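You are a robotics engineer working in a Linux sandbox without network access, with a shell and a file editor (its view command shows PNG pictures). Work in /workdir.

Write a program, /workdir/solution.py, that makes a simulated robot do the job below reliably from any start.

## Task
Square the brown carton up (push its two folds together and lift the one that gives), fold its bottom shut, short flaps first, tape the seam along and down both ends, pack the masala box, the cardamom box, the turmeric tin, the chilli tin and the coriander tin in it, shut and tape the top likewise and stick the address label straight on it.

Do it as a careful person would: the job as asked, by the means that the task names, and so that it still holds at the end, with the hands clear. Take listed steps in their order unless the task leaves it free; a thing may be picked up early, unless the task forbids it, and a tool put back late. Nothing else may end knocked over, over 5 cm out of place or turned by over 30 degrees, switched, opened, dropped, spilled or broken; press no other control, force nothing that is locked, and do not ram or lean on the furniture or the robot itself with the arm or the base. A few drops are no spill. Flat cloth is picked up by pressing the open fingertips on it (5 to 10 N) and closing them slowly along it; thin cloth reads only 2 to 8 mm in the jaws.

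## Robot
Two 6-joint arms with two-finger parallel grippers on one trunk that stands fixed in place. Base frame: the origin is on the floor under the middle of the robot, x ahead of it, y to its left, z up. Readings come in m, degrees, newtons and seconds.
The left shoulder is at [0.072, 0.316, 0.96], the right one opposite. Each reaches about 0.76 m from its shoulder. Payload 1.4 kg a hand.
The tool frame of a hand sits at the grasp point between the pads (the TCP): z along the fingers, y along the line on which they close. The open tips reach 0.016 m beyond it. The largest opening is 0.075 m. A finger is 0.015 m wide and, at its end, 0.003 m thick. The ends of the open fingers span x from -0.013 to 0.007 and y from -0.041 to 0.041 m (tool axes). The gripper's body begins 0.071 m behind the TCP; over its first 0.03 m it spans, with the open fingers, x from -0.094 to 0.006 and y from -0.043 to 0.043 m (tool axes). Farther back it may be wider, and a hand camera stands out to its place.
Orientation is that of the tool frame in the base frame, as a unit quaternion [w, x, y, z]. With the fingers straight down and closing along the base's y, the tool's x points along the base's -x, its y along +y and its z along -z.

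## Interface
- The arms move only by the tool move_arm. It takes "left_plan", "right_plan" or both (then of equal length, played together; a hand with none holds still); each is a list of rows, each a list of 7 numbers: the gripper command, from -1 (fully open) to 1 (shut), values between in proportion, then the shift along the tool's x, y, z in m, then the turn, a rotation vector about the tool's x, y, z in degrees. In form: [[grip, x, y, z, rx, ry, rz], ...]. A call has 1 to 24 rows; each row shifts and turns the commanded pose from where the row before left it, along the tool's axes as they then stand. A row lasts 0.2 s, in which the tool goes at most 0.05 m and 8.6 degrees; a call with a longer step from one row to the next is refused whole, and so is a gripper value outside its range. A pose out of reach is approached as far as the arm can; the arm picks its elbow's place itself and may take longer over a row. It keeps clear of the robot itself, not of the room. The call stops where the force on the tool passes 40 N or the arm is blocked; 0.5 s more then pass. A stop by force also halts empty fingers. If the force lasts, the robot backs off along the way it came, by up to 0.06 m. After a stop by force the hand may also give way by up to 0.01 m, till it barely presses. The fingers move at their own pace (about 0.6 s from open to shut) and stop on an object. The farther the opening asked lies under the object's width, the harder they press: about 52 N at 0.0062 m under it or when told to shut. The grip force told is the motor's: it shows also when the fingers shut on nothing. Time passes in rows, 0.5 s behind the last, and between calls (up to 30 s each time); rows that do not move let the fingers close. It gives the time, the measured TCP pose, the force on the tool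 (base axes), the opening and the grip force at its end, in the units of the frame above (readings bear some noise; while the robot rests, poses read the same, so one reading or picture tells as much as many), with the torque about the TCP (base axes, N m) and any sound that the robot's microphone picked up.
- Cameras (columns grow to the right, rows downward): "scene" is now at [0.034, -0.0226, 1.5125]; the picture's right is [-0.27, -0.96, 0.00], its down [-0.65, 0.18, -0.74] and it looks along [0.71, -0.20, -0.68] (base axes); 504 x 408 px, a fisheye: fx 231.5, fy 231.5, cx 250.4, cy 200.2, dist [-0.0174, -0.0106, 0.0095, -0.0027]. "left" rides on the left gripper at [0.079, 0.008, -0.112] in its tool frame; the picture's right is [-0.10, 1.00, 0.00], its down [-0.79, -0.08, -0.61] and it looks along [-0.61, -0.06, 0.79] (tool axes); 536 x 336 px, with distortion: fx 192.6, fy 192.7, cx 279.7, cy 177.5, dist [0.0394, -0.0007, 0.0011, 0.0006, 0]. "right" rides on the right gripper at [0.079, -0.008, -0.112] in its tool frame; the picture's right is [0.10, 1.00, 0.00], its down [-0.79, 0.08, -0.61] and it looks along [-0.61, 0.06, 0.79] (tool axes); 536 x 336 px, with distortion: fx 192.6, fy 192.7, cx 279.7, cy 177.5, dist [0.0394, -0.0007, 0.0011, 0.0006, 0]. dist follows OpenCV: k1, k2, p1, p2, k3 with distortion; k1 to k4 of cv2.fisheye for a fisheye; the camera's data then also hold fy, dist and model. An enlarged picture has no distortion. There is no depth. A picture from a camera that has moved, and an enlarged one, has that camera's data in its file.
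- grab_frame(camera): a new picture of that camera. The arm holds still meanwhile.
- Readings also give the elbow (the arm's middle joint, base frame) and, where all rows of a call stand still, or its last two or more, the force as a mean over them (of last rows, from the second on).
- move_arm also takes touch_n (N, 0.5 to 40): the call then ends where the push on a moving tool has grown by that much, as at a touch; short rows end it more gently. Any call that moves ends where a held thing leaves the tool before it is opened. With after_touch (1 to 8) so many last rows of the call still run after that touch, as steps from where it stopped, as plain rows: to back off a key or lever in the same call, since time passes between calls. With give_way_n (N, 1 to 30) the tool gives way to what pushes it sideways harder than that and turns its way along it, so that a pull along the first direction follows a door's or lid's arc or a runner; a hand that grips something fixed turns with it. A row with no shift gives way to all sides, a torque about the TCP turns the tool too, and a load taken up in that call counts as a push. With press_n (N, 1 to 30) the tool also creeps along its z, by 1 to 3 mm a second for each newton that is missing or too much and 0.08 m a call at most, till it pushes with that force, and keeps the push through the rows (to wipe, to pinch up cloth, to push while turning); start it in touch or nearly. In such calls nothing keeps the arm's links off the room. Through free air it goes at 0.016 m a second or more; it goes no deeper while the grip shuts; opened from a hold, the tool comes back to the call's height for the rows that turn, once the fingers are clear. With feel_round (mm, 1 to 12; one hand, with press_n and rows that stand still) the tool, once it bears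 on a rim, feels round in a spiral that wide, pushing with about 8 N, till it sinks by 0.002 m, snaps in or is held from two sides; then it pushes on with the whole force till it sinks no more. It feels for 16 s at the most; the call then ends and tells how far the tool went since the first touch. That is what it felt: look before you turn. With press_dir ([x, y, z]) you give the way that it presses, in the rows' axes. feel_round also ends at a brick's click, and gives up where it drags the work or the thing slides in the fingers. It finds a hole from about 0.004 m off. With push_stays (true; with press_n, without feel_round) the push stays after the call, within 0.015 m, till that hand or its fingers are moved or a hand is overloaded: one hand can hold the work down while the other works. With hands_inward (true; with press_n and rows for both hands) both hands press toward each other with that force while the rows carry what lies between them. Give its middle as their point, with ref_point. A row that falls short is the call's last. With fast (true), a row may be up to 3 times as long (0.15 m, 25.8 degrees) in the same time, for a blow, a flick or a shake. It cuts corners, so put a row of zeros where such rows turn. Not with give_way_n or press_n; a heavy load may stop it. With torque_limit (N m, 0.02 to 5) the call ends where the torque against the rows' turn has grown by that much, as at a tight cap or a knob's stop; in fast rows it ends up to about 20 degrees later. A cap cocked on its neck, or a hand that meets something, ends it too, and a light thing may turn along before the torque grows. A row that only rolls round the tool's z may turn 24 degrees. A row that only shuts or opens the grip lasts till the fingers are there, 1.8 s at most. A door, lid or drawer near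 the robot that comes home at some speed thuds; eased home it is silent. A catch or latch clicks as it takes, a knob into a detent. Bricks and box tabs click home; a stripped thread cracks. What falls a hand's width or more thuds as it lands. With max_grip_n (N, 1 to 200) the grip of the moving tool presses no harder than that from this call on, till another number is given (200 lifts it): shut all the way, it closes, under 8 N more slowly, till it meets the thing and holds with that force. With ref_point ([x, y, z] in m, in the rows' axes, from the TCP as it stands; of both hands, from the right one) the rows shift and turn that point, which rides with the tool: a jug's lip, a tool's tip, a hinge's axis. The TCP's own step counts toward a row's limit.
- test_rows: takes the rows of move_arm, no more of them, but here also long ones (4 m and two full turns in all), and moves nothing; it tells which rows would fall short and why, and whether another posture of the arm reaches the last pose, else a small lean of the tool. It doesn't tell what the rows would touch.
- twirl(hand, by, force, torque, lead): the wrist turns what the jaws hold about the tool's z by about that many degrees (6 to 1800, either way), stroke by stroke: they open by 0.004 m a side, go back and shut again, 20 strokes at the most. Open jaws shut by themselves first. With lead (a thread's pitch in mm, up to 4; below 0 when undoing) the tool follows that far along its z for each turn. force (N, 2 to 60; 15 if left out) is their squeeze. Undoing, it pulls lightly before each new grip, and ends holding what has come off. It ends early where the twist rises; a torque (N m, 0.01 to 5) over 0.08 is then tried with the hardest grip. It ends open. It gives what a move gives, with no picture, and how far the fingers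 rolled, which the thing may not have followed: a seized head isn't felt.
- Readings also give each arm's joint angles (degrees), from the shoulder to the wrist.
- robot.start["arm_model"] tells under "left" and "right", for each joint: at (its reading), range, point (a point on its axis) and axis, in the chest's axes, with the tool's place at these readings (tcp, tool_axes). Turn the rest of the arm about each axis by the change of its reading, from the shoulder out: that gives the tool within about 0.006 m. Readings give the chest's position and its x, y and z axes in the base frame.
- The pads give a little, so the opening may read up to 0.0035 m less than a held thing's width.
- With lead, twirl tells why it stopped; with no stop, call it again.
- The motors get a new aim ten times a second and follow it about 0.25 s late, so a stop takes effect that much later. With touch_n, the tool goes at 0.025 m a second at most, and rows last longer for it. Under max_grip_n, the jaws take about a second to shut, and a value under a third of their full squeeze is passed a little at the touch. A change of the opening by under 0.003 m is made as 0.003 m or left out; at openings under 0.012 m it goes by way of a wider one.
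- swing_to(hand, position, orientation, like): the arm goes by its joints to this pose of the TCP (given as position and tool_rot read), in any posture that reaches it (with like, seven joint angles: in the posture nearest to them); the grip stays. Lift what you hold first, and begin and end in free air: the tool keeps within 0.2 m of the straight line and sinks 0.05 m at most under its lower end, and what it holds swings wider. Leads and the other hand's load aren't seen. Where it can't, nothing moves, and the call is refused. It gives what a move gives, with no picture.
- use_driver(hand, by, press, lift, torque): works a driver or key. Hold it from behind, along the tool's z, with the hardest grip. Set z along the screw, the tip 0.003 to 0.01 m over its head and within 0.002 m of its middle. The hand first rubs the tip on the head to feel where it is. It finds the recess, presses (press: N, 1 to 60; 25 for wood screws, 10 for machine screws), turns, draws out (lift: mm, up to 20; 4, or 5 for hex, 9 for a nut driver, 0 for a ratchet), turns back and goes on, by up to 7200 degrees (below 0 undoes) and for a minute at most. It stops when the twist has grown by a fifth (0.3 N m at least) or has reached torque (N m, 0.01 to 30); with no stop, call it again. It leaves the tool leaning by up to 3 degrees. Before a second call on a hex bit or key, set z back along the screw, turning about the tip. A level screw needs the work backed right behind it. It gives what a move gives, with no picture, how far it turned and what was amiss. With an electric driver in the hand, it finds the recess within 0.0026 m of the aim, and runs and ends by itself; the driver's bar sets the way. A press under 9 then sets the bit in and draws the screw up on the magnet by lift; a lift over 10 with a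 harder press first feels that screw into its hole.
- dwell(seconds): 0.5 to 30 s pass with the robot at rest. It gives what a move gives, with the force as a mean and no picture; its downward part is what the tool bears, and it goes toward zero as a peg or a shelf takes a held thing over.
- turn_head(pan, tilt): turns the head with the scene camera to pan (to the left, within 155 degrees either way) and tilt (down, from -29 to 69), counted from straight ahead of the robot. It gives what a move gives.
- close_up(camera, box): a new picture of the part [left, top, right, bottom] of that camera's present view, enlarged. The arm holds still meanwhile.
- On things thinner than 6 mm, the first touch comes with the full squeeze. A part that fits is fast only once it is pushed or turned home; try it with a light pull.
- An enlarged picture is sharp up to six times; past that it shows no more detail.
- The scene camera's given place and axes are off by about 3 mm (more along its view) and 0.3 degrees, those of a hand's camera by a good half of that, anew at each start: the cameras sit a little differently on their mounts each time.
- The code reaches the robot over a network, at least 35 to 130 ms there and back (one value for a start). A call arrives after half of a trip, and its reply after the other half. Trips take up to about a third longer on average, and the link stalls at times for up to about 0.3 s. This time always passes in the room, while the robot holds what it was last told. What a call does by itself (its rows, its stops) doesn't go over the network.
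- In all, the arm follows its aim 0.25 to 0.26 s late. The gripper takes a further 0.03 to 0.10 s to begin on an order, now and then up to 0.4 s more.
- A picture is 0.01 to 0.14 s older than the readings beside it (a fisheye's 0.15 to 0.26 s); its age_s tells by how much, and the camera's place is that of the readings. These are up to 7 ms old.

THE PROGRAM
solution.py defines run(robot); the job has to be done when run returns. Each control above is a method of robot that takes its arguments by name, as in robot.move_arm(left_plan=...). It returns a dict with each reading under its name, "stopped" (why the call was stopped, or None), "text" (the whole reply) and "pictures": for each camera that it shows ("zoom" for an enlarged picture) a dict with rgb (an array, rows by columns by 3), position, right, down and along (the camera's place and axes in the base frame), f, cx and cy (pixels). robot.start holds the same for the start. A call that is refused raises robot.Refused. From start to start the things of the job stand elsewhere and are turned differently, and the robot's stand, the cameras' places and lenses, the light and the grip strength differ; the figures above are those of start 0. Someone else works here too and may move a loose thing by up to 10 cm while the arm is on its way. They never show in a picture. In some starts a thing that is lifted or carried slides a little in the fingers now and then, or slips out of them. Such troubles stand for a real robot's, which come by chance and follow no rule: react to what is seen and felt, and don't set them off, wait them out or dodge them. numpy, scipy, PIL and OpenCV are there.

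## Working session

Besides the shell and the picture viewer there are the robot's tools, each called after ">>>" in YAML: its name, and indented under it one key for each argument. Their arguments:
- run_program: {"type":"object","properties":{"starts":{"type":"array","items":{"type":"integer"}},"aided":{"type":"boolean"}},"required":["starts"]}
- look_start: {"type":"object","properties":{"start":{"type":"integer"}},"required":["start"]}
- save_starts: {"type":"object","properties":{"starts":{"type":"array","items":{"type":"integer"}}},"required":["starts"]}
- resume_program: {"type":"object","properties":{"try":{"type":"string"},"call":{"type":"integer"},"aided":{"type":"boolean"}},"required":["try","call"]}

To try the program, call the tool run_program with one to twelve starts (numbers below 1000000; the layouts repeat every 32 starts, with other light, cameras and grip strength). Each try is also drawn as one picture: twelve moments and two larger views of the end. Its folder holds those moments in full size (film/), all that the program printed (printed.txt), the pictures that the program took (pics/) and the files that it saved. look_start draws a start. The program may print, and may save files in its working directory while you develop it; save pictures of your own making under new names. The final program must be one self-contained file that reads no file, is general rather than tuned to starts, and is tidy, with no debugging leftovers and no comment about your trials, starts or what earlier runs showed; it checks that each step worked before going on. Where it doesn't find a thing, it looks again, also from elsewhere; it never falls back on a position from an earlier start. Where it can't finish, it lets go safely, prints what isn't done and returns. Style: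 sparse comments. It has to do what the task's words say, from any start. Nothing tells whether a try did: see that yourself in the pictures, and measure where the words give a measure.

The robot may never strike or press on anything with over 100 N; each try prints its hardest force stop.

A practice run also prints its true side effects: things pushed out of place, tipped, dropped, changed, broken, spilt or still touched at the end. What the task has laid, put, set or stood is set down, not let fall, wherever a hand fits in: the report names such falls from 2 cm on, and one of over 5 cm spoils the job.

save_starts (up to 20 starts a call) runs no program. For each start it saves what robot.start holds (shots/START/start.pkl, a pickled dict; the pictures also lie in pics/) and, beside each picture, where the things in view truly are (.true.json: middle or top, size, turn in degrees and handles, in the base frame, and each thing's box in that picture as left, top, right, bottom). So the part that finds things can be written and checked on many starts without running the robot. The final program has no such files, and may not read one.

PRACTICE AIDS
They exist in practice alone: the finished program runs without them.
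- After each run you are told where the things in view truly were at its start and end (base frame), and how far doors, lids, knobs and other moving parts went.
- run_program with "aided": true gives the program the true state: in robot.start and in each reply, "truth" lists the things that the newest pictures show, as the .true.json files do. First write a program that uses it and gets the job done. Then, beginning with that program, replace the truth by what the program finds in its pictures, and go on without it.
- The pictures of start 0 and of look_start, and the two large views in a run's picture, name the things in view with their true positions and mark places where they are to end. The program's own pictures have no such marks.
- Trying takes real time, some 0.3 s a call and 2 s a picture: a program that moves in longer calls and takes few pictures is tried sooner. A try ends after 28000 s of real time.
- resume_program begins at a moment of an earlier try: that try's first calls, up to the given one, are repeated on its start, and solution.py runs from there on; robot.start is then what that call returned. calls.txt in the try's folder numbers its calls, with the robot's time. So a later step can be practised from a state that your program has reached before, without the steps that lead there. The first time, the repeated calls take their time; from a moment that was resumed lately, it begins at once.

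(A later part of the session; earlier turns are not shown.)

View /tmp/ends.png

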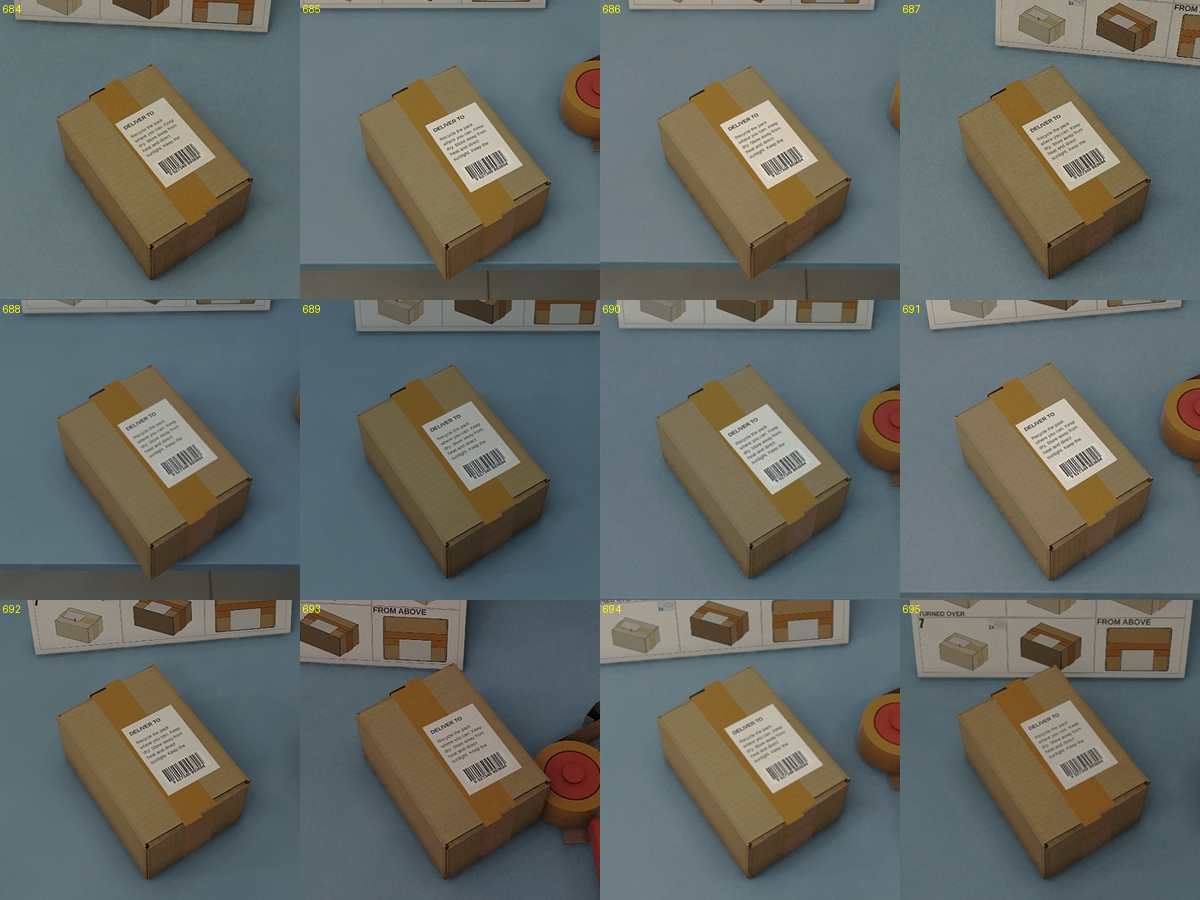

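View /tmp/packs.png

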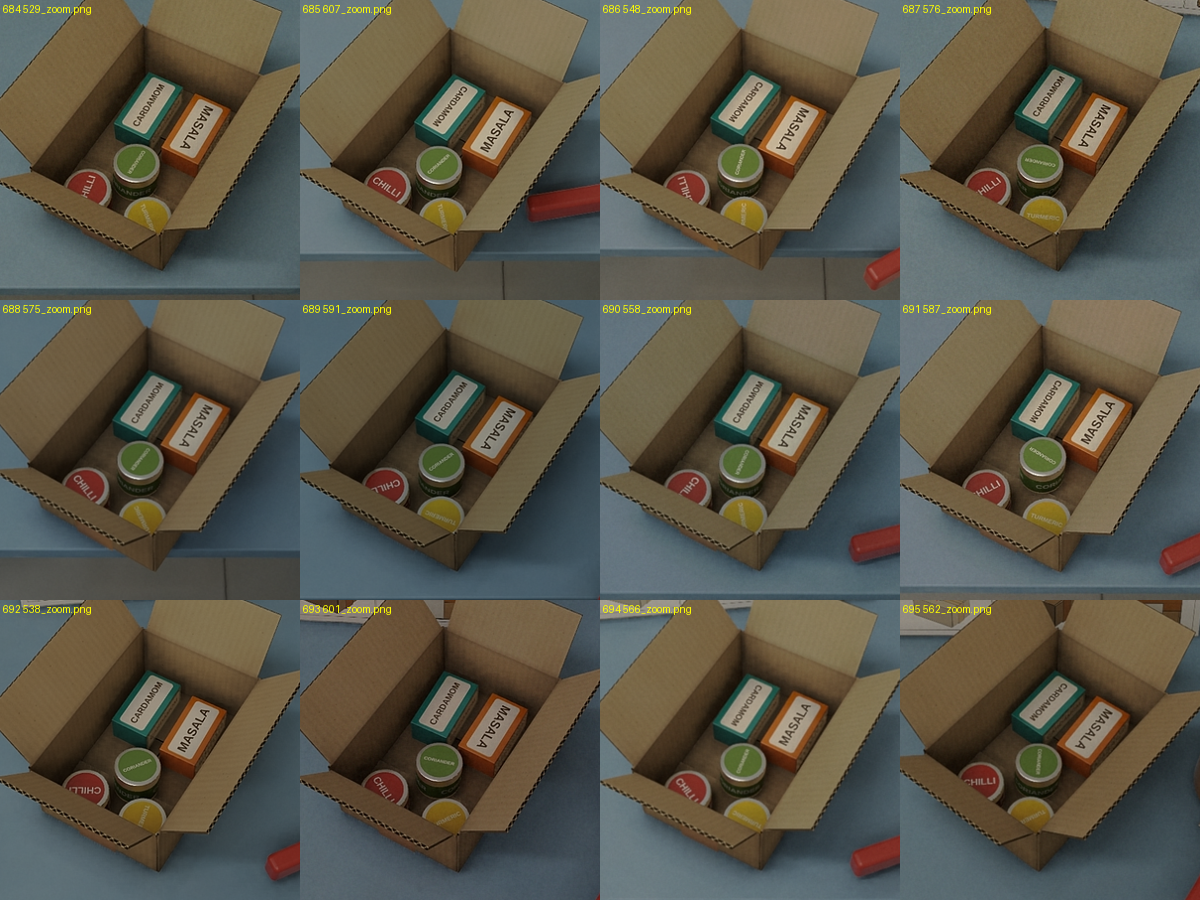

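>>> run_program:
  starts: [696,697,698,699,700,701,702,703,704,705]

```text
start 696: the program ran to its end; ended at 1439 s after 695 calls; force stops 0; side effects: none; picture: runs/169_start696/film.png
truly, at the start (base frame, m): masala box middle [0.337, 0.451, 0.758], turned 41.0 degrees; brown carton inside top [0.366, 0.141, 0.818], turned -104.0 degrees; cardamom box middle [0.614, 0.327, 0.758], turned -95.0 degrees; turmeric tin middle [0.431, 0.306, 0.76], turned -154.0 degrees; chilli tin middle [0.251, 0.238, 0.76], turned -153.0 degrees; coriander tin middle [0.609, 0.196, 0.76], turned 167.0 degrees; address label middle [0.269, -0.523, 0.815], turned -61.0 degrees; brown carton left bottom flap middle [0.335, 0.184, 0.748], turned to 0.0 degrees (shut 90.0, open 0.0); brown carton back bottom flap middle [0.287, 0.006, 0.751], turned to 0.0 degrees (shut 90.0, open 0.0); brown carton front bottom flap middle [0.323, 0.151, 0.742], turned to 0.0 degrees (shut 90.0, open 0.0); brown carton left wall middle [0.418, 0.164, 0.748], turned to 2.0 degrees (shut 90.0, open 0.0); brown carton back wall middle [0.373, -0.016, 0.751], turned to 178.0 degrees (shut 90.0, open 0.0); brown carton back top flap middle [0.459, -0.037, 0.751], turned to 0.0 degrees (shut 90.0, open 0.0); brown carton left top flap middle [0.5, 0.143, 0.748], turned to 0.0 degrees (shut 90.0, open 0.0); brown carton front top flap middle [0.495, 0.108, 0.742], turned to 0.0 degrees (shut 90.0, open 0.0); red tape gun middle [0.389, -0.331, 0.769], turned 2.0 degrees
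truly, at the end (base frame, m): brown carton middle [0.414, 0.058, 0.792], turned 26.0 degrees; coriander tin middle [0.43, -0.018, 0.766], turned -158.0 degrees; address label middle [0.454, -0.036, 0.845], turned -64.0 degrees; label feeder middle [0.291, -0.51, 0.777], turned -61.0 degrees
truly, parts that move: brown carton left bottom flap turns from 90 (shut) to 0 (open) degrees: 0 at the start, 0 to 172 on the way, 89.7 at the end; brown carton back bottom flap turns from 90 (shut) to 0 (open) degrees: 0 at the start, -29.6 to 90.5 on the way, 90 at the end; brown carton front bottom flap turns from 90 (shut) to 0 (open) degrees: 0 at the start, -5.5 to 90.5 on the way, 90 at the end; brown carton left wall turns from 90 (shut) to 0 (open) degrees: 2 at the start, 2 to 135 on the way, 87.5 at the end; brown carton back wall turns from 90 (shut) to 0 (open) degrees: 178 at the start, 45 to 178 on the way, 92.5 at the end; brown carton back top flap turns from 90 (shut) to 0 (open) degrees: 0 at the start, -82.3 to 90.3 on the way, 90.3 at the end; brown carton left top flap turns from 90 (shut) to 0 (open) degrees: 0 at the start, -75.4 to 115.5 on the way, 90 at the end; brown carton front top flap turns from 90 (shut) to 0 (open) degrees: 0 at the start, -74 to 90.3 on the way, 90.3 at the end
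The carton is packed, taped and labelled.

start 697: the program ran to its end; ended at 1539 s after 756 calls; force stops 0; side effects: none; picture: runs/169_start697/film.png
truly, at the start (base frame, m): brown carton middle [0.465, 0.025, 0.742], turned -90.0 degrees; masala box middle [0.495, 0.335, 0.758], turned -4.0 degrees; brown carton inside top [0.42, 0.025, 0.818], turned -90.0 degrees; cardamom box middle [0.666, 0.088, 0.758], turned -151.0 degrees; turmeric tin middle [0.491, 0.24, 0.76], turned -99.0 degrees; chilli tin middle [0.309, 0.332, 0.76], turned 12.0 degrees; coriander tin middle [0.482, 0.423, 0.76], turned 25.0 degrees; address label middle [0.455, -0.48, 0.815], turned -90.0 degrees; brown carton back bottom flap middle [0.376, -0.125, 0.751], turned to 0.0 degrees (shut 90.0, open 0.0); brown carton front bottom flap middle [0.376, 0.025, 0.742], turned to 0.0 degrees (shut 90.0, open 0.0); brown carton left bottom flap middle [0.38, 0.06, 0.748], turned to 0.0 degrees (shut 90.0, open 0.0); brown carton back wall middle [0.465, -0.125, 0.751], turned to 178.0 degrees (shut 90.0, open 0.0); brown carton left wall middle [0.465, 0.06, 0.748], turned to 2.0 degrees (shut 90.0, open 0.0); brown carton back top flap middle [0.554, -0.125, 0.751], turned to 0.0 degrees (shut 90.0, open 0.0); brown carton front top flap middle [0.554, 0.025, 0.742], turned to 0.0 degrees (shut 90.0, open 0.0); brown carton left top flap middle [0.55, 0.06, 0.748], turned to 0.0 degrees (shut 90.0, open 0.0)
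truly, at the end (base frame, m): brown carton middle [0.39, 0.054, 0.792], turned 34.0 degrees; coriander tin middle [0.416, -0.02, 0.766], turned 37.0 degrees; address label middle [0.443, -0.035, 0.845], turned -58.0 degrees
truly, parts that move: brown carton back bottom flap turns from 90 (shut) to 0 (open) degrees: 0 at the start, -22.4 to 90.5 on the way, 90 at the end; brown carton front bottom flap turns from 90 (shut) to 0 (open) degrees: 0 at the start, -4.2 to 90.5 on the way, 90 at the end; brown carton left bottom flap turns from 90 (shut) to 0 (open) degrees: 0 at the start, 0 to 172 on the way, 89.7 at the end; brown carton back wall turns from 90 (shut) to 0 (open) degrees: 178 at the start, 45 to 178 on the way, 92.5 at the end; brown carton left wall turns from 90 (shut) to 0 (open) degrees: 2 at the start, 2 to 135 on the way, 87.5 at the end; brown carton back top flap turns from 90 (shut) to 0 (open) degrees: 0 at the start, -82.4 to 90.3 on the way, 90.2 at the end; brown carton front top flap turns from 90 (shut) to 0 (open) degrees: 0 at the start, -74.2 to 90.3 on the way, 90.3 at the end; brown carton left top flap turns from 90 (shut) to 0 (open) degrees: 0 at the start, -76.8 to 116.2 on the way, 89.9 at the end
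The carton is packed, taped and labelled.

start 698: the program ran to its end; ended at 1413 s after 693 calls; force stops 0; side effects: none; picture: runs/169_start698/film.png
truly, at the start (base frame, m): brown carton middle [0.415, 0.025, 0.742], turned -90.0 degrees; masala box middle [0.545, 0.387, 0.758], turned -44.0 degrees; brown carton inside top [0.37, 0.025, 0.818], turned -90.0 degrees; cardamom box middle [0.6, 0.022, 0.758], turned 141.0 degrees; turmeric tin middle [0.444, 0.411, 0.76], turned 16.0 degrees; chilli tin middle [0.262, 0.298, 0.76], turned 51.0 degrees; coriander tin middle [0.486, 0.285, 0.76], turned -4.0 degrees; address label middle [0.405, -0.48, 0.815], turned -90.0 degrees; label feeder middle [0.431, -0.48, 0.777], turned -90.0 degrees; red tape gun middle [0.438, -0.331, 0.769], turned 2.0 degrees; brown carton right bottom flap middle [0.33, -0.16, 0.744], turned to -0.0 degrees (shut 90.0, open 0.0); brown carton right wall middle [0.415, -0.16, 0.744], turned to 2.0 degrees (shut 90.0, open 0.0); brown carton back bottom flap middle [0.326, -0.125, 0.751], turned to 0.0 degrees (shut 90.0, open 0.0); brown carton back wall middle [0.415, -0.125, 0.751], turned to 178.0 degrees (shut 90.0, open 0.0); brown carton back top flap middle [0.504, -0.125, 0.751], turned to 0.0 degrees (shut 90.0, open 0.0)
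truly, at the end (base frame, m): brown carton middle [0.399, 0.069, 0.792], turned 32.0 degrees; coriander tin middle [0.423, -0.002, 0.766], turned 28.0 degrees; address label middle [0.461, -0.017, 0.845], turned -59.0 degrees
truly, parts that move: brown carton right bottom flap turns from 90 (shut) to 0 (open) degrees: -0 at the start, -0.1 to 172 on the way, 90 at the end; brown carton right wall turns from 90 (shut) to 0 (open) degrees: 2 at the start, 2 to 102 on the way, 87.4 at the end; brown carton back bottom flap turns from 90 (shut) to 0 (open) degrees: 0 at the start, -17.5 to 90.5 on the way, 90 at the end; brown carton back wall turns from 90 (shut) to 0 (open) degrees: 178 at the start, 45 to 178 on the way, 92.6 at the end; brown carton back top flap turns from 90 (shut) to 0 (open) degrees: 0 at the start, -80.7 to 90.3 on the way, 90.3 at the end; brown carton left bottom flap turns from 90 (shut) to 0 (open) degrees: 0 at the start, 0 to 172 on the way, 89.7 at the end; brown carton front bottom flap turns from 90 (shut) to 0 (open) degrees: 0 at the start, -4.2 to 90.5 on the way, 90 at the end; brown carton left wall turns from 90 (shut) to 0 (open) degrees: 2 at the start, 2 to 135 on the way, 87.4 at the end
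The carton is packed, taped and labelled.

start 699: the program ran to its end; ended at 1532 s after 727 calls; force stops 0; side effects: none; picture: runs/169_start699/film.png
truly, at the start (base frame, m): brown carton middle [0.4, 0.102, 0.742], turned -96.0 degrees; masala box middle [0.559, 0.461, 0.758], turned 31.0 degrees; brown carton inside top [0.356, 0.107, 0.818], turned -96.0 degrees; cardamom box middle [0.526, 0.33, 0.758], turned 66.0 degrees; turmeric tin middle [0.38, 0.351, 0.76], turned 112.0 degrees; chilli tin middle [0.414, 0.541, 0.76], turned -5.0 degrees; coriander tin middle [0.428, 0.436, 0.76], turned 112.0 degrees; address label middle [0.413, -0.384, 0.815], turned -111.0 degrees; label feeder middle [0.437, -0.393, 0.777], turned -111.0 degrees; red tape gun middle [0.438, -0.231, 0.769], turned 2.0 degrees; brown carton right wall middle [0.379, -0.082, 0.744], turned to 2.0 degrees (shut 90.0, open 0.0); brown carton right bottom flap middle [0.295, -0.072, 0.744], turned to -0.0 degrees (shut 90.0, open 0.0); brown carton back wall middle [0.383, -0.047, 0.751], turned to 178.0 degrees (shut 90.0, open 0.0); brown carton back bottom flap middle [0.295, -0.037, 0.751], turned to 0.0 degrees (shut 90.0, open 0.0); brown carton back top flap middle [0.471, -0.057, 0.751], turned to 0.0 degrees (shut 90.0, open 0.0)
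truly, at the end (base frame, m): brown carton middle [0.402, 0.068, 0.792], turned 34.0 degrees; coriander tin middle [0.425, -0.009, 0.767], turned 123.0 degrees; address label middle [0.455, -0.018, 0.845], turned -57.0 degrees
truly, parts that move: brown carton right wall turns from 90 (shut) to 0 (open) degrees: 2 at the start, 2 to 135 on the way, 87.4 at the end; brown carton right bottom flap turns from 90 (shut) to 0 (open) degrees: -0 at the start, -0 to 172 on the way, 89.9 at the end; brown carton back wall turns from 90 (shut) to 0 (open) degrees: 178 at the start, 45 to 178 on the way, 92.6 at the end; brown carton back bottom flap turns from 90 (shut) to 0 (open) degrees: 0 at the start, -30.5 to 90.5 on the way, 90 at the end; brown carton back top flap turns from 90 (shut) to 0 (open) degrees: 0 at the start, -82 to 90.3 on the way, 90.2 at the end; brown carton front bottom flap turns from 90 (shut) to 0 (open) degrees: 0 at the start, -3.7 to 90.5 on the way, 90 at the end; brown carton left bottom flap turns from 90 (shut) to 0 (open) degrees: 0 at the start, 0 to 172 on the way, 89.7 at the end; brown carton left wall turns from 90 (shut) to 0 (open) degrees: 2 at the start, 2 to 108.1 on the way, 87.4 at the end
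The carton is packed, taped and labelled.

start 700: the program ran to its end; ended at 1391 s after 689 calls; force stops 0; side effects: none; picture: runs/169_start700/film.png
truly, at the start (base frame, m): brown carton middle [0.415, 0.075, 0.742], turned -90.0 degrees; masala box middle [0.49, 0.444, 0.758], turned -144.0 degrees; brown carton inside top [0.37, 0.075, 0.818], turned -90.0 degrees; cardamom box middle [0.553, 0.277, 0.758], turned 27.0 degrees; turmeric tin middle [0.27, 0.364, 0.76], turned -55.0 degrees; chilli tin middle [0.374, 0.37, 0.76], turned 18.0 degrees; coriander tin middle [0.624, 0.187, 0.76], turned -115.0 degrees; address label middle [0.405, -0.43, 0.815], turned -90.0 degrees; label feeder middle [0.431, -0.43, 0.777], turned -90.0 degrees; red tape gun middle [0.438, -0.281, 0.769], turned 2.0 degrees; brown carton left bottom flap middle [0.33, 0.11, 0.748], turned to 0.0 degrees (shut 90.0, open 0.0); brown carton front bottom flap middle [0.326, 0.075, 0.742], turned to 0.0 degrees (shut 90.0, open 0.0); brown carton left wall middle [0.415, 0.11, 0.748], turned to 2.0 degrees (shut 90.0, open 0.0); brown carton right bottom flap middle [0.33, -0.11, 0.744], turned to -0.0 degrees (shut 90.0, open 0.0); brown carton right wall middle [0.415, -0.11, 0.744], turned to 2.0 degrees (shut 90.0, open 0.0); brown carton left top flap middle [0.5, 0.11, 0.748], turned to 0.0 degrees (shut 90.0, open 0.0)
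truly, at the end (base frame, m): brown carton middle [0.399, 0.046, 0.792], turned 33.0 degrees; coriander tin middle [0.425, -0.03, 0.766], turned -72.0 degrees; address label middle [0.451, -0.044, 0.845], turned -58.0 degrees
truly, parts that move: brown carton left bottom flap turns from 90 (shut) to 0 (open) degrees: 0 at the start, 0 to 172 on the way, 89.7 at the end; brown carton front bottom flap turns from 90 (shut) to 0 (open) degrees: 0 at the start, -6.2 to 90.5 on the way, 90 at the end; brown carton left wall turns from 90 (shut) to 0 (open) degrees: 2 at the start, 2 to 102.5 on the way, 87.5 at the end; brown carton right bottom flap turns from 90 (shut) to 0 (open) degrees: -0 at the start, -0.3 to 172 on the way, 89.9 at the end; brown carton right wall turns from 90 (shut) to 0 (open) degrees: 2 at the start, 2 to 135 on the way, 87.5 at the end; brown carton left top flap turns from 90 (shut) to 0 (open) degrees: 0 at the start, -76.1 to 115.8 on the way, 89.9 at the end; brown carton back bottom flap turns from 90 (shut) to 0 (open) degrees: 0 at the start, -29.7 to 90.5 on the way, 90 at the end; brown carton back wall turns from 90 (shut) to 0 (open) degrees: 178 at the start, 45 to 178 on the way, 92.5 at the end
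The carton is packed, taped and labelled.

start 701: the program ran to its end; ended at 1538 s after 726 calls; force stops 0; side effects: none; picture: runs/169_start701/film.png
truly, at the start (base frame, m): brown carton middle [0.298, 0.12, 0.742], turned -76.0 degrees; masala box middle [0.3, 0.31, 0.758], turned 92.0 degrees; brown carton inside top [0.255, 0.109, 0.818], turned -76.0 degrees; cardamom box middle [0.491, 0.519, 0.758], turned 115.0 degrees; turmeric tin middle [0.254, 0.464, 0.76], turned -127.0 degrees; chilli tin middle [0.347, 0.406, 0.76], turned 68.0 degrees; coriander tin middle [0.534, 0.29, 0.76], turned -107.0 degrees; address label middle [0.29, -0.395, 0.815], turned -110.0 degrees; brown carton back wall middle [0.335, -0.025, 0.751], turned to 178.0 degrees (shut 90.0, open 0.0); brown carton back bottom flap middle [0.249, -0.047, 0.751], turned to 0.0 degrees (shut 90.0, open 0.0); brown carton front bottom flap middle [0.212, 0.098, 0.742], turned to 0.0 degrees (shut 90.0, open 0.0); brown carton left bottom flap middle [0.207, 0.133, 0.748], turned to 0.0 degrees (shut 90.0, open 0.0); brown carton left wall middle [0.289, 0.154, 0.748], turned to 2.0 degrees (shut 90.0, open 0.0); brown carton back top flap middle [0.421, -0.003, 0.751], turned to 0.0 degrees (shut 90.0, open 0.0); brown carton front top flap middle [0.384, 0.142, 0.742], turned to 0.0 degrees (shut 90.0, open 0.0); brown carton left top flap middle [0.372, 0.175, 0.748], turned to 0.0 degrees (shut 90.0, open 0.0)
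truly, at the end (base frame, m): brown carton middle [0.412, 0.062, 0.792], turned 33.0 degrees; coriander tin middle [0.441, -0.013, 0.766], turned -72.0 degrees; address label middle [0.459, -0.026, 0.845], turned -56.0 degrees; label feeder middle [0.315, -0.403, 0.777], turned -110.0 degrees
truly, parts that move: brown carton back wall turns from 90 (shut) to 0 (open) degrees: 178 at the start, 45 to 178 on the way, 92.4 at the end; brown carton back bottom flap turns from 90 (shut) to 0 (open) degrees: 0 at the start, -24.5 to 90.5 on the way, 90 at the end; brown carton front bottom flap turns from 90 (shut) to 0 (open) degrees: 0 at the start, -4.5 to 90.5 on the way, 90 at the end; brown carton left bottom flap turns from 90 (shut) to 0 (open) degrees: 0 at the start, -0.1 to 172 on the way, 89.7 at the end; brown carton left wall turns from 90 (shut) to 0 (open) degrees: 2 at the start, 2 to 101.8 on the way, 87.6 at the end; brown carton back top flap turns from 90 (shut) to 0 (open) degrees: 0 at the start, -78.8 to 90.3 on the way, 90.3 at the end; brown carton front top flap turns from 90 (shut) to 0 (open) degrees: 0 at the start, -74.5 to 90.3 on the way, 90.3 at the end; brown carton left top flap turns from 90 (shut) to 0 (open) degrees: 0 at the start, -75 to 113.3 on the way, 90 at the end
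The carton is packed, taped and labelled.

start 702: the program ran to its end; ended at 1464 s after 706 calls; force stops 0; side effects: none; picture: runs/169_start702/film.png
truly, at the start (base frame, m): brown carton middle [0.389, 0.026, 0.742], turned -97.0 degrees; masala box middle [0.334, 0.298, 0.758], turned 66.0 degrees; brown carton inside top [0.345, 0.032, 0.818], turned -97.0 degrees; cardamom box middle [0.471, 0.217, 0.758], turned -150.0 degrees; turmeric tin middle [0.208, 0.276, 0.76], turned 87.0 degrees; chilli tin middle [0.461, 0.321, 0.76], turned -12.0 degrees; coriander tin middle [0.597, 0.047, 0.76], turned 166.0 degrees; address label middle [0.24, -0.48, 0.815], turned -97.0 degrees; brown carton back bottom flap middle [0.282, -0.111, 0.751], turned to 0.0 degrees (shut 90.0, open 0.0); brown carton back wall middle [0.37, -0.123, 0.751], turned to 178.0 degrees (shut 90.0, open 0.0); brown carton front bottom flap middle [0.301, 0.037, 0.742], turned to 0.0 degrees (shut 90.0, open 0.0); brown carton back top flap middle [0.458, -0.134, 0.751], turned to 0.0 degrees (shut 90.0, open 0.0); brown carton left bottom flap middle [0.309, 0.072, 0.748], turned to 0.0 degrees (shut 90.0, open 0.0); brown carton left wall middle [0.393, 0.061, 0.748], turned to 2.0 degrees (shut 90.0, open 0.0); brown carton front top flap middle [0.477, 0.015, 0.742], turned to 0.0 degrees (shut 90.0, open 0.0); brown carton left top flap middle [0.478, 0.05, 0.748], turned to 0.0 degrees (shut 90.0, open 0.0)
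truly, at the end (base frame, m): brown carton middle [0.394, 0.052, 0.792], turned 33.0 degrees; coriander tin middle [0.422, -0.024, 0.766], turned -137.0 degrees; address label middle [0.438, -0.035, 0.845], turned -56.0 degrees; label feeder middle [0.265, -0.483, 0.777], turned -97.0 degrees
truly, parts that move: brown carton back bottom flap turns from 90 (shut) to 0 (open) degrees: 0 at the start, -30 to 90.5 on the way, 90 at the end; brown carton back wall turns from 90 (shut) to 0 (open) degrees: 178 at the start, 45 to 178 on the way, 92.6 at the end; brown carton front bottom flap turns from 90 (shut) to 0 (open) degrees: 0 at the start, -3.2 to 90.5 on the way, 90 at the end; brown carton back top flap turns from 90 (shut) to 0 (open) degrees: 0 at the start, -80.4 to 90.3 on the way, 90.3 at the end; brown carton left bottom flap turns from 90 (shut) to 0 (open) degrees: 0 at the start, 0 to 172 on the way, 89.7 at the end; brown carton left wall turns from 90 (shut) to 0 (open) degrees: 2 at the start, 2 to 135 on the way, 87.4 at the end; brown carton front top flap turns from 90 (shut) to 0 (open) degrees: 0 at the start, -79.4 to 90.3 on the way, 90.3 at the end; brown carton left top flap turns from 90 (shut) to 0 (open) degrees: 0 at the start, -73.3 to 113.8 on the way, 90 at the end
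The carton is packed, taped and labelled.

start 703: the program ran to its end; ended at 1381 s after 683 calls; force stops 0; side effects: none; picture: runs/169_start703/film.png
truly, at the start (base frame, m): brown carton middle [0.439, 0.12, 0.742], turned -95.0 degrees; masala box middle [0.59, 0.315, 0.758], turned 6.0 degrees; brown carton inside top [0.395, 0.124, 0.818], turned -95.0 degrees; cardamom box middle [0.351, 0.406, 0.758], turned -150.0 degrees; turmeric tin middle [0.683, 0.197, 0.76], turned 160.0 degrees; chilli tin middle [0.461, 0.328, 0.76], turned 172.0 degrees; coriander tin middle [0.496, 0.436, 0.76], turned 145.0 degrees; address label middle [0.439, -0.518, 0.815], turned -77.0 degrees; brown carton back bottom flap middle [0.337, -0.021, 0.751], turned to 0.0 degrees (shut 90.0, open 0.0); brown carton back wall middle [0.425, -0.029, 0.751], turned to 178.0 degrees (shut 90.0, open 0.0); brown carton front bottom flap middle [0.351, 0.128, 0.742], turned to 0.0 degrees (shut 90.0, open 0.0); brown carton left bottom flap middle [0.358, 0.163, 0.748], turned to 0.0 degrees (shut 90.0, open 0.0); brown carton left wall middle [0.443, 0.155, 0.748], turned to 2.0 degrees (shut 90.0, open 0.0); brown carton back top flap middle [0.514, -0.038, 0.751], turned to 0.0 degrees (shut 90.0, open 0.0); brown carton front top flap middle [0.528, 0.112, 0.742], turned to 0.0 degrees (shut 90.0, open 0.0); brown carton left top flap middle [0.527, 0.147, 0.748], turned to 0.0 degrees (shut 90.0, open 0.0)
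truly, at the end (base frame, m): brown carton middle [0.395, 0.062, 0.792], turned 34.0 degrees; coriander tin middle [0.419, -0.015, 0.766], turned 161.0 degrees; address label middle [0.442, -0.025, 0.845], turned -55.0 degrees
truly, parts that move: brown carton back bottom flap turns from 90 (shut) to 0 (open) degrees: 0 at the start, -30.4 to 90.5 on the way, 90 at the end; brown carton back wall turns from 90 (shut) to 0 (open) degrees: 178 at the start, 45 to 178 on the way, 92.5 at the end; brown carton front bottom flap turns from 90 (shut) to 0 (open) degrees: 0 at the start, -6.7 to 90.4 on the way, 90 at the end; brown carton left bottom flap turns from 90 (shut) to 0 (open) degrees: 0 at the start, 0 to 172 on the way, 89.7 at the end; brown carton left wall turns from 90 (shut) to 0 (open) degrees: 2 at the start, 2 to 135 on the way, 87.5 at the end; brown carton back top flap turns from 90 (shut) to 0 (open) degrees: 0 at the start, -76 to 90.3 on the way, 90.3 at the end; brown carton front top flap turns from 90 (shut) to 0 (open) degrees: 0 at the start, -74.1 to 90.3 on the way, 90.3 at the end; brown carton left top flap turns from 90 (shut) to 0 (open) degrees: 0 at the start, -74.8 to 115.7 on the way, 90 at the end
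The carton is packed, taped and labelled.

start 704: the program ran to its end; ended at 1374 s after 672 calls; force stops 0; side effects: none; picture: runs/169_start704/film.png
truly, at the start (base frame, m): masala box middle [0.46, 0.426, 0.758], turned 59.0 degrees; brown carton inside top [0.485, 0.128, 0.818], turned -104.0 degrees; cardamom box middle [0.586, 0.473, 0.758], turned -104.0 degrees; turmeric tin middle [0.677, 0.32, 0.76], turned 44.0 degrees; chilli tin middle [0.341, 0.356, 0.76], turned -115.0 degrees; coriander tin middle [0.684, 0.105, 0.76], turned -145.0 degrees; address label middle [0.406, -0.443, 0.815], turned -112.0 degrees; label feeder middle [0.43, -0.453, 0.777], turned -112.0 degrees; red tape gun middle [0.538, -0.281, 0.769], turned 2.0 degrees; brown carton right bottom flap middle [0.401, -0.042, 0.744], turned to -0.0 degrees (shut 90.0, open 0.0); brown carton right wall middle [0.484, -0.062, 0.744], turned to 2.0 degrees (shut 90.0, open 0.0); brown carton back bottom flap middle [0.406, -0.007, 0.751], turned to 0.0 degrees (shut 90.0, open 0.0)
truly, at the end (base frame, m): brown carton middle [0.405, 0.052, 0.792], turned 34.0 degrees; coriander tin middle [0.433, -0.022, 0.766], turned -95.0 degrees; address label middle [0.459, -0.033, 0.845], turned -58.0 degrees
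truly, parts that move: brown carton right bottom flap turns from 90 (shut) to 0 (open) degrees: -0 at the start, -0.5 to 172 on the way, 89.9 at the end; brown carton right wall turns from 90 (shut) to 0 (open) degrees: 2 at the start, 2 to 135 on the way, 87.4 at the end; brown carton back bottom flap turns from 90 (shut) to 0 (open) degrees: 0 at the start, -14.3 to 90.4 on the way, 90 at the end; brown carton front bottom flap turns from 90 (shut) to 0 (open) degrees: 0 at the start, -5.9 to 90.4 on the way, 90 at the end; brown carton left bottom flap turns from 90 (shut) to 0 (open) degrees: 0 at the start, 0 to 172 on the way, 89.7 at the end; brown carton left wall turns from 90 (shut) to 0 (open) degrees: 2 at the start, 2 to 102.6 on the way, 87.4 at the end; brown carton back wall turns from 90 (shut) to 0 (open) degrees: 178 at the start, 45 to 178 on the way, 92.6 at the end; brown carton left top flap turns from 90 (shut) to 0 (open) degrees: 0 at the start, -79.1 to 113.2 on the way, 90 at the end
The carton is packed, taped and labelled.

start 705: the program ran to its end; ended at 1667 s after 781 calls; force stops 1, the hardest at 40 N; side effects: none; picture: runs/169_start705/film.png
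truly, at the start (base frame, m): brown carton middle [0.354, 0.114, 0.742], turned -67.0 degrees; masala box middle [0.6, 0.451, 0.758], turned 135.0 degrees; brown carton inside top [0.312, 0.096, 0.818], turned -67.0 degrees; cardamom box middle [0.317, 0.455, 0.758], turned -159.0 degrees; turmeric tin middle [0.444, 0.369, 0.76], turned 114.0 degrees; chilli tin middle [0.361, 0.55, 0.76], turned -108.0 degrees; coriander tin middle [0.413, 0.284, 0.76], turned -9.0 degrees; address label middle [0.345, -0.41, 0.815], turned -82.0 degrees; brown carton front bottom flap middle [0.272, 0.079, 0.742], turned to 0.0 degrees (shut 90.0, open 0.0); brown carton left bottom flap middle [0.262, 0.113, 0.748], turned to 0.0 degrees (shut 90.0, open 0.0); brown carton back bottom flap middle [0.33, -0.059, 0.751], turned to 0.0 degrees (shut 90.0, open 0.0); brown carton left wall middle [0.34, 0.146, 0.748], turned to 2.0 degrees (shut 90.0, open 0.0); brown carton back wall middle [0.412, -0.024, 0.751], turned to 178.0 degrees (shut 90.0, open 0.0); brown carton front top flap middle [0.435, 0.148, 0.742], turned to 0.0 degrees (shut 90.0, open 0.0); brown carton left top flap middle [0.418, 0.179, 0.748], turned to 0.0 degrees (shut 90.0, open 0.0); brown carton back top flap middle [0.494, 0.01, 0.751], turned to 0.0 degrees (shut 90.0, open 0.0)
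truly, at the end (base frame, m): brown carton middle [0.398, 0.067, 0.792], turned 34.0 degrees; coriander tin middle [0.423, -0.008, 0.766], turned 17.0 degrees; address label middle [0.449, -0.02, 0.845], turned -56.0 degrees; label feeder middle [0.37, -0.406, 0.777], turned -82.0 degrees
truly, parts that move: brown carton front bottom flap turns from 90 (shut) to 0 (open) degrees: 0 at the start, -4.4 to 90.4 on the way, 90 at the end; brown carton left bottom flap turns from 90 (shut) to 0 (open) degrees: 0 at the start, 0 to 172 on the way, 89.7 at the end; brown carton back bottom flap turns from 90 (shut) to 0 (open) degrees: 0 at the start, -31.9 to 90.5 on the way, 90 at the end; brown carton left wall turns from 90 (shut) to 0 (open) degrees: 2 at the start, 2 to 102.9 on the way, 87.5 at the end; brown carton back wall turns from 90 (shut) to 0 (open) degrees: 178 at the start, 45 to 178 on the way, 92.5 at the end; brown carton front top flap turns from 90 (shut) to 0 (open) degrees: 0 at the start, -80 to 90.3 on the way, 90.3 at the end; brown carton left top flap turns from 90 (shut) to 0 (open) degrees: 0 at the start, -77.1 to 114.7 on the way, 90 at the end; brown carton back top flap turns from 90 (shut) to 0 (open) degrees: 0 at the start, -79 to 90.3 on the way, 90.3 at the end
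The carton is packed, taped and labelled.
```

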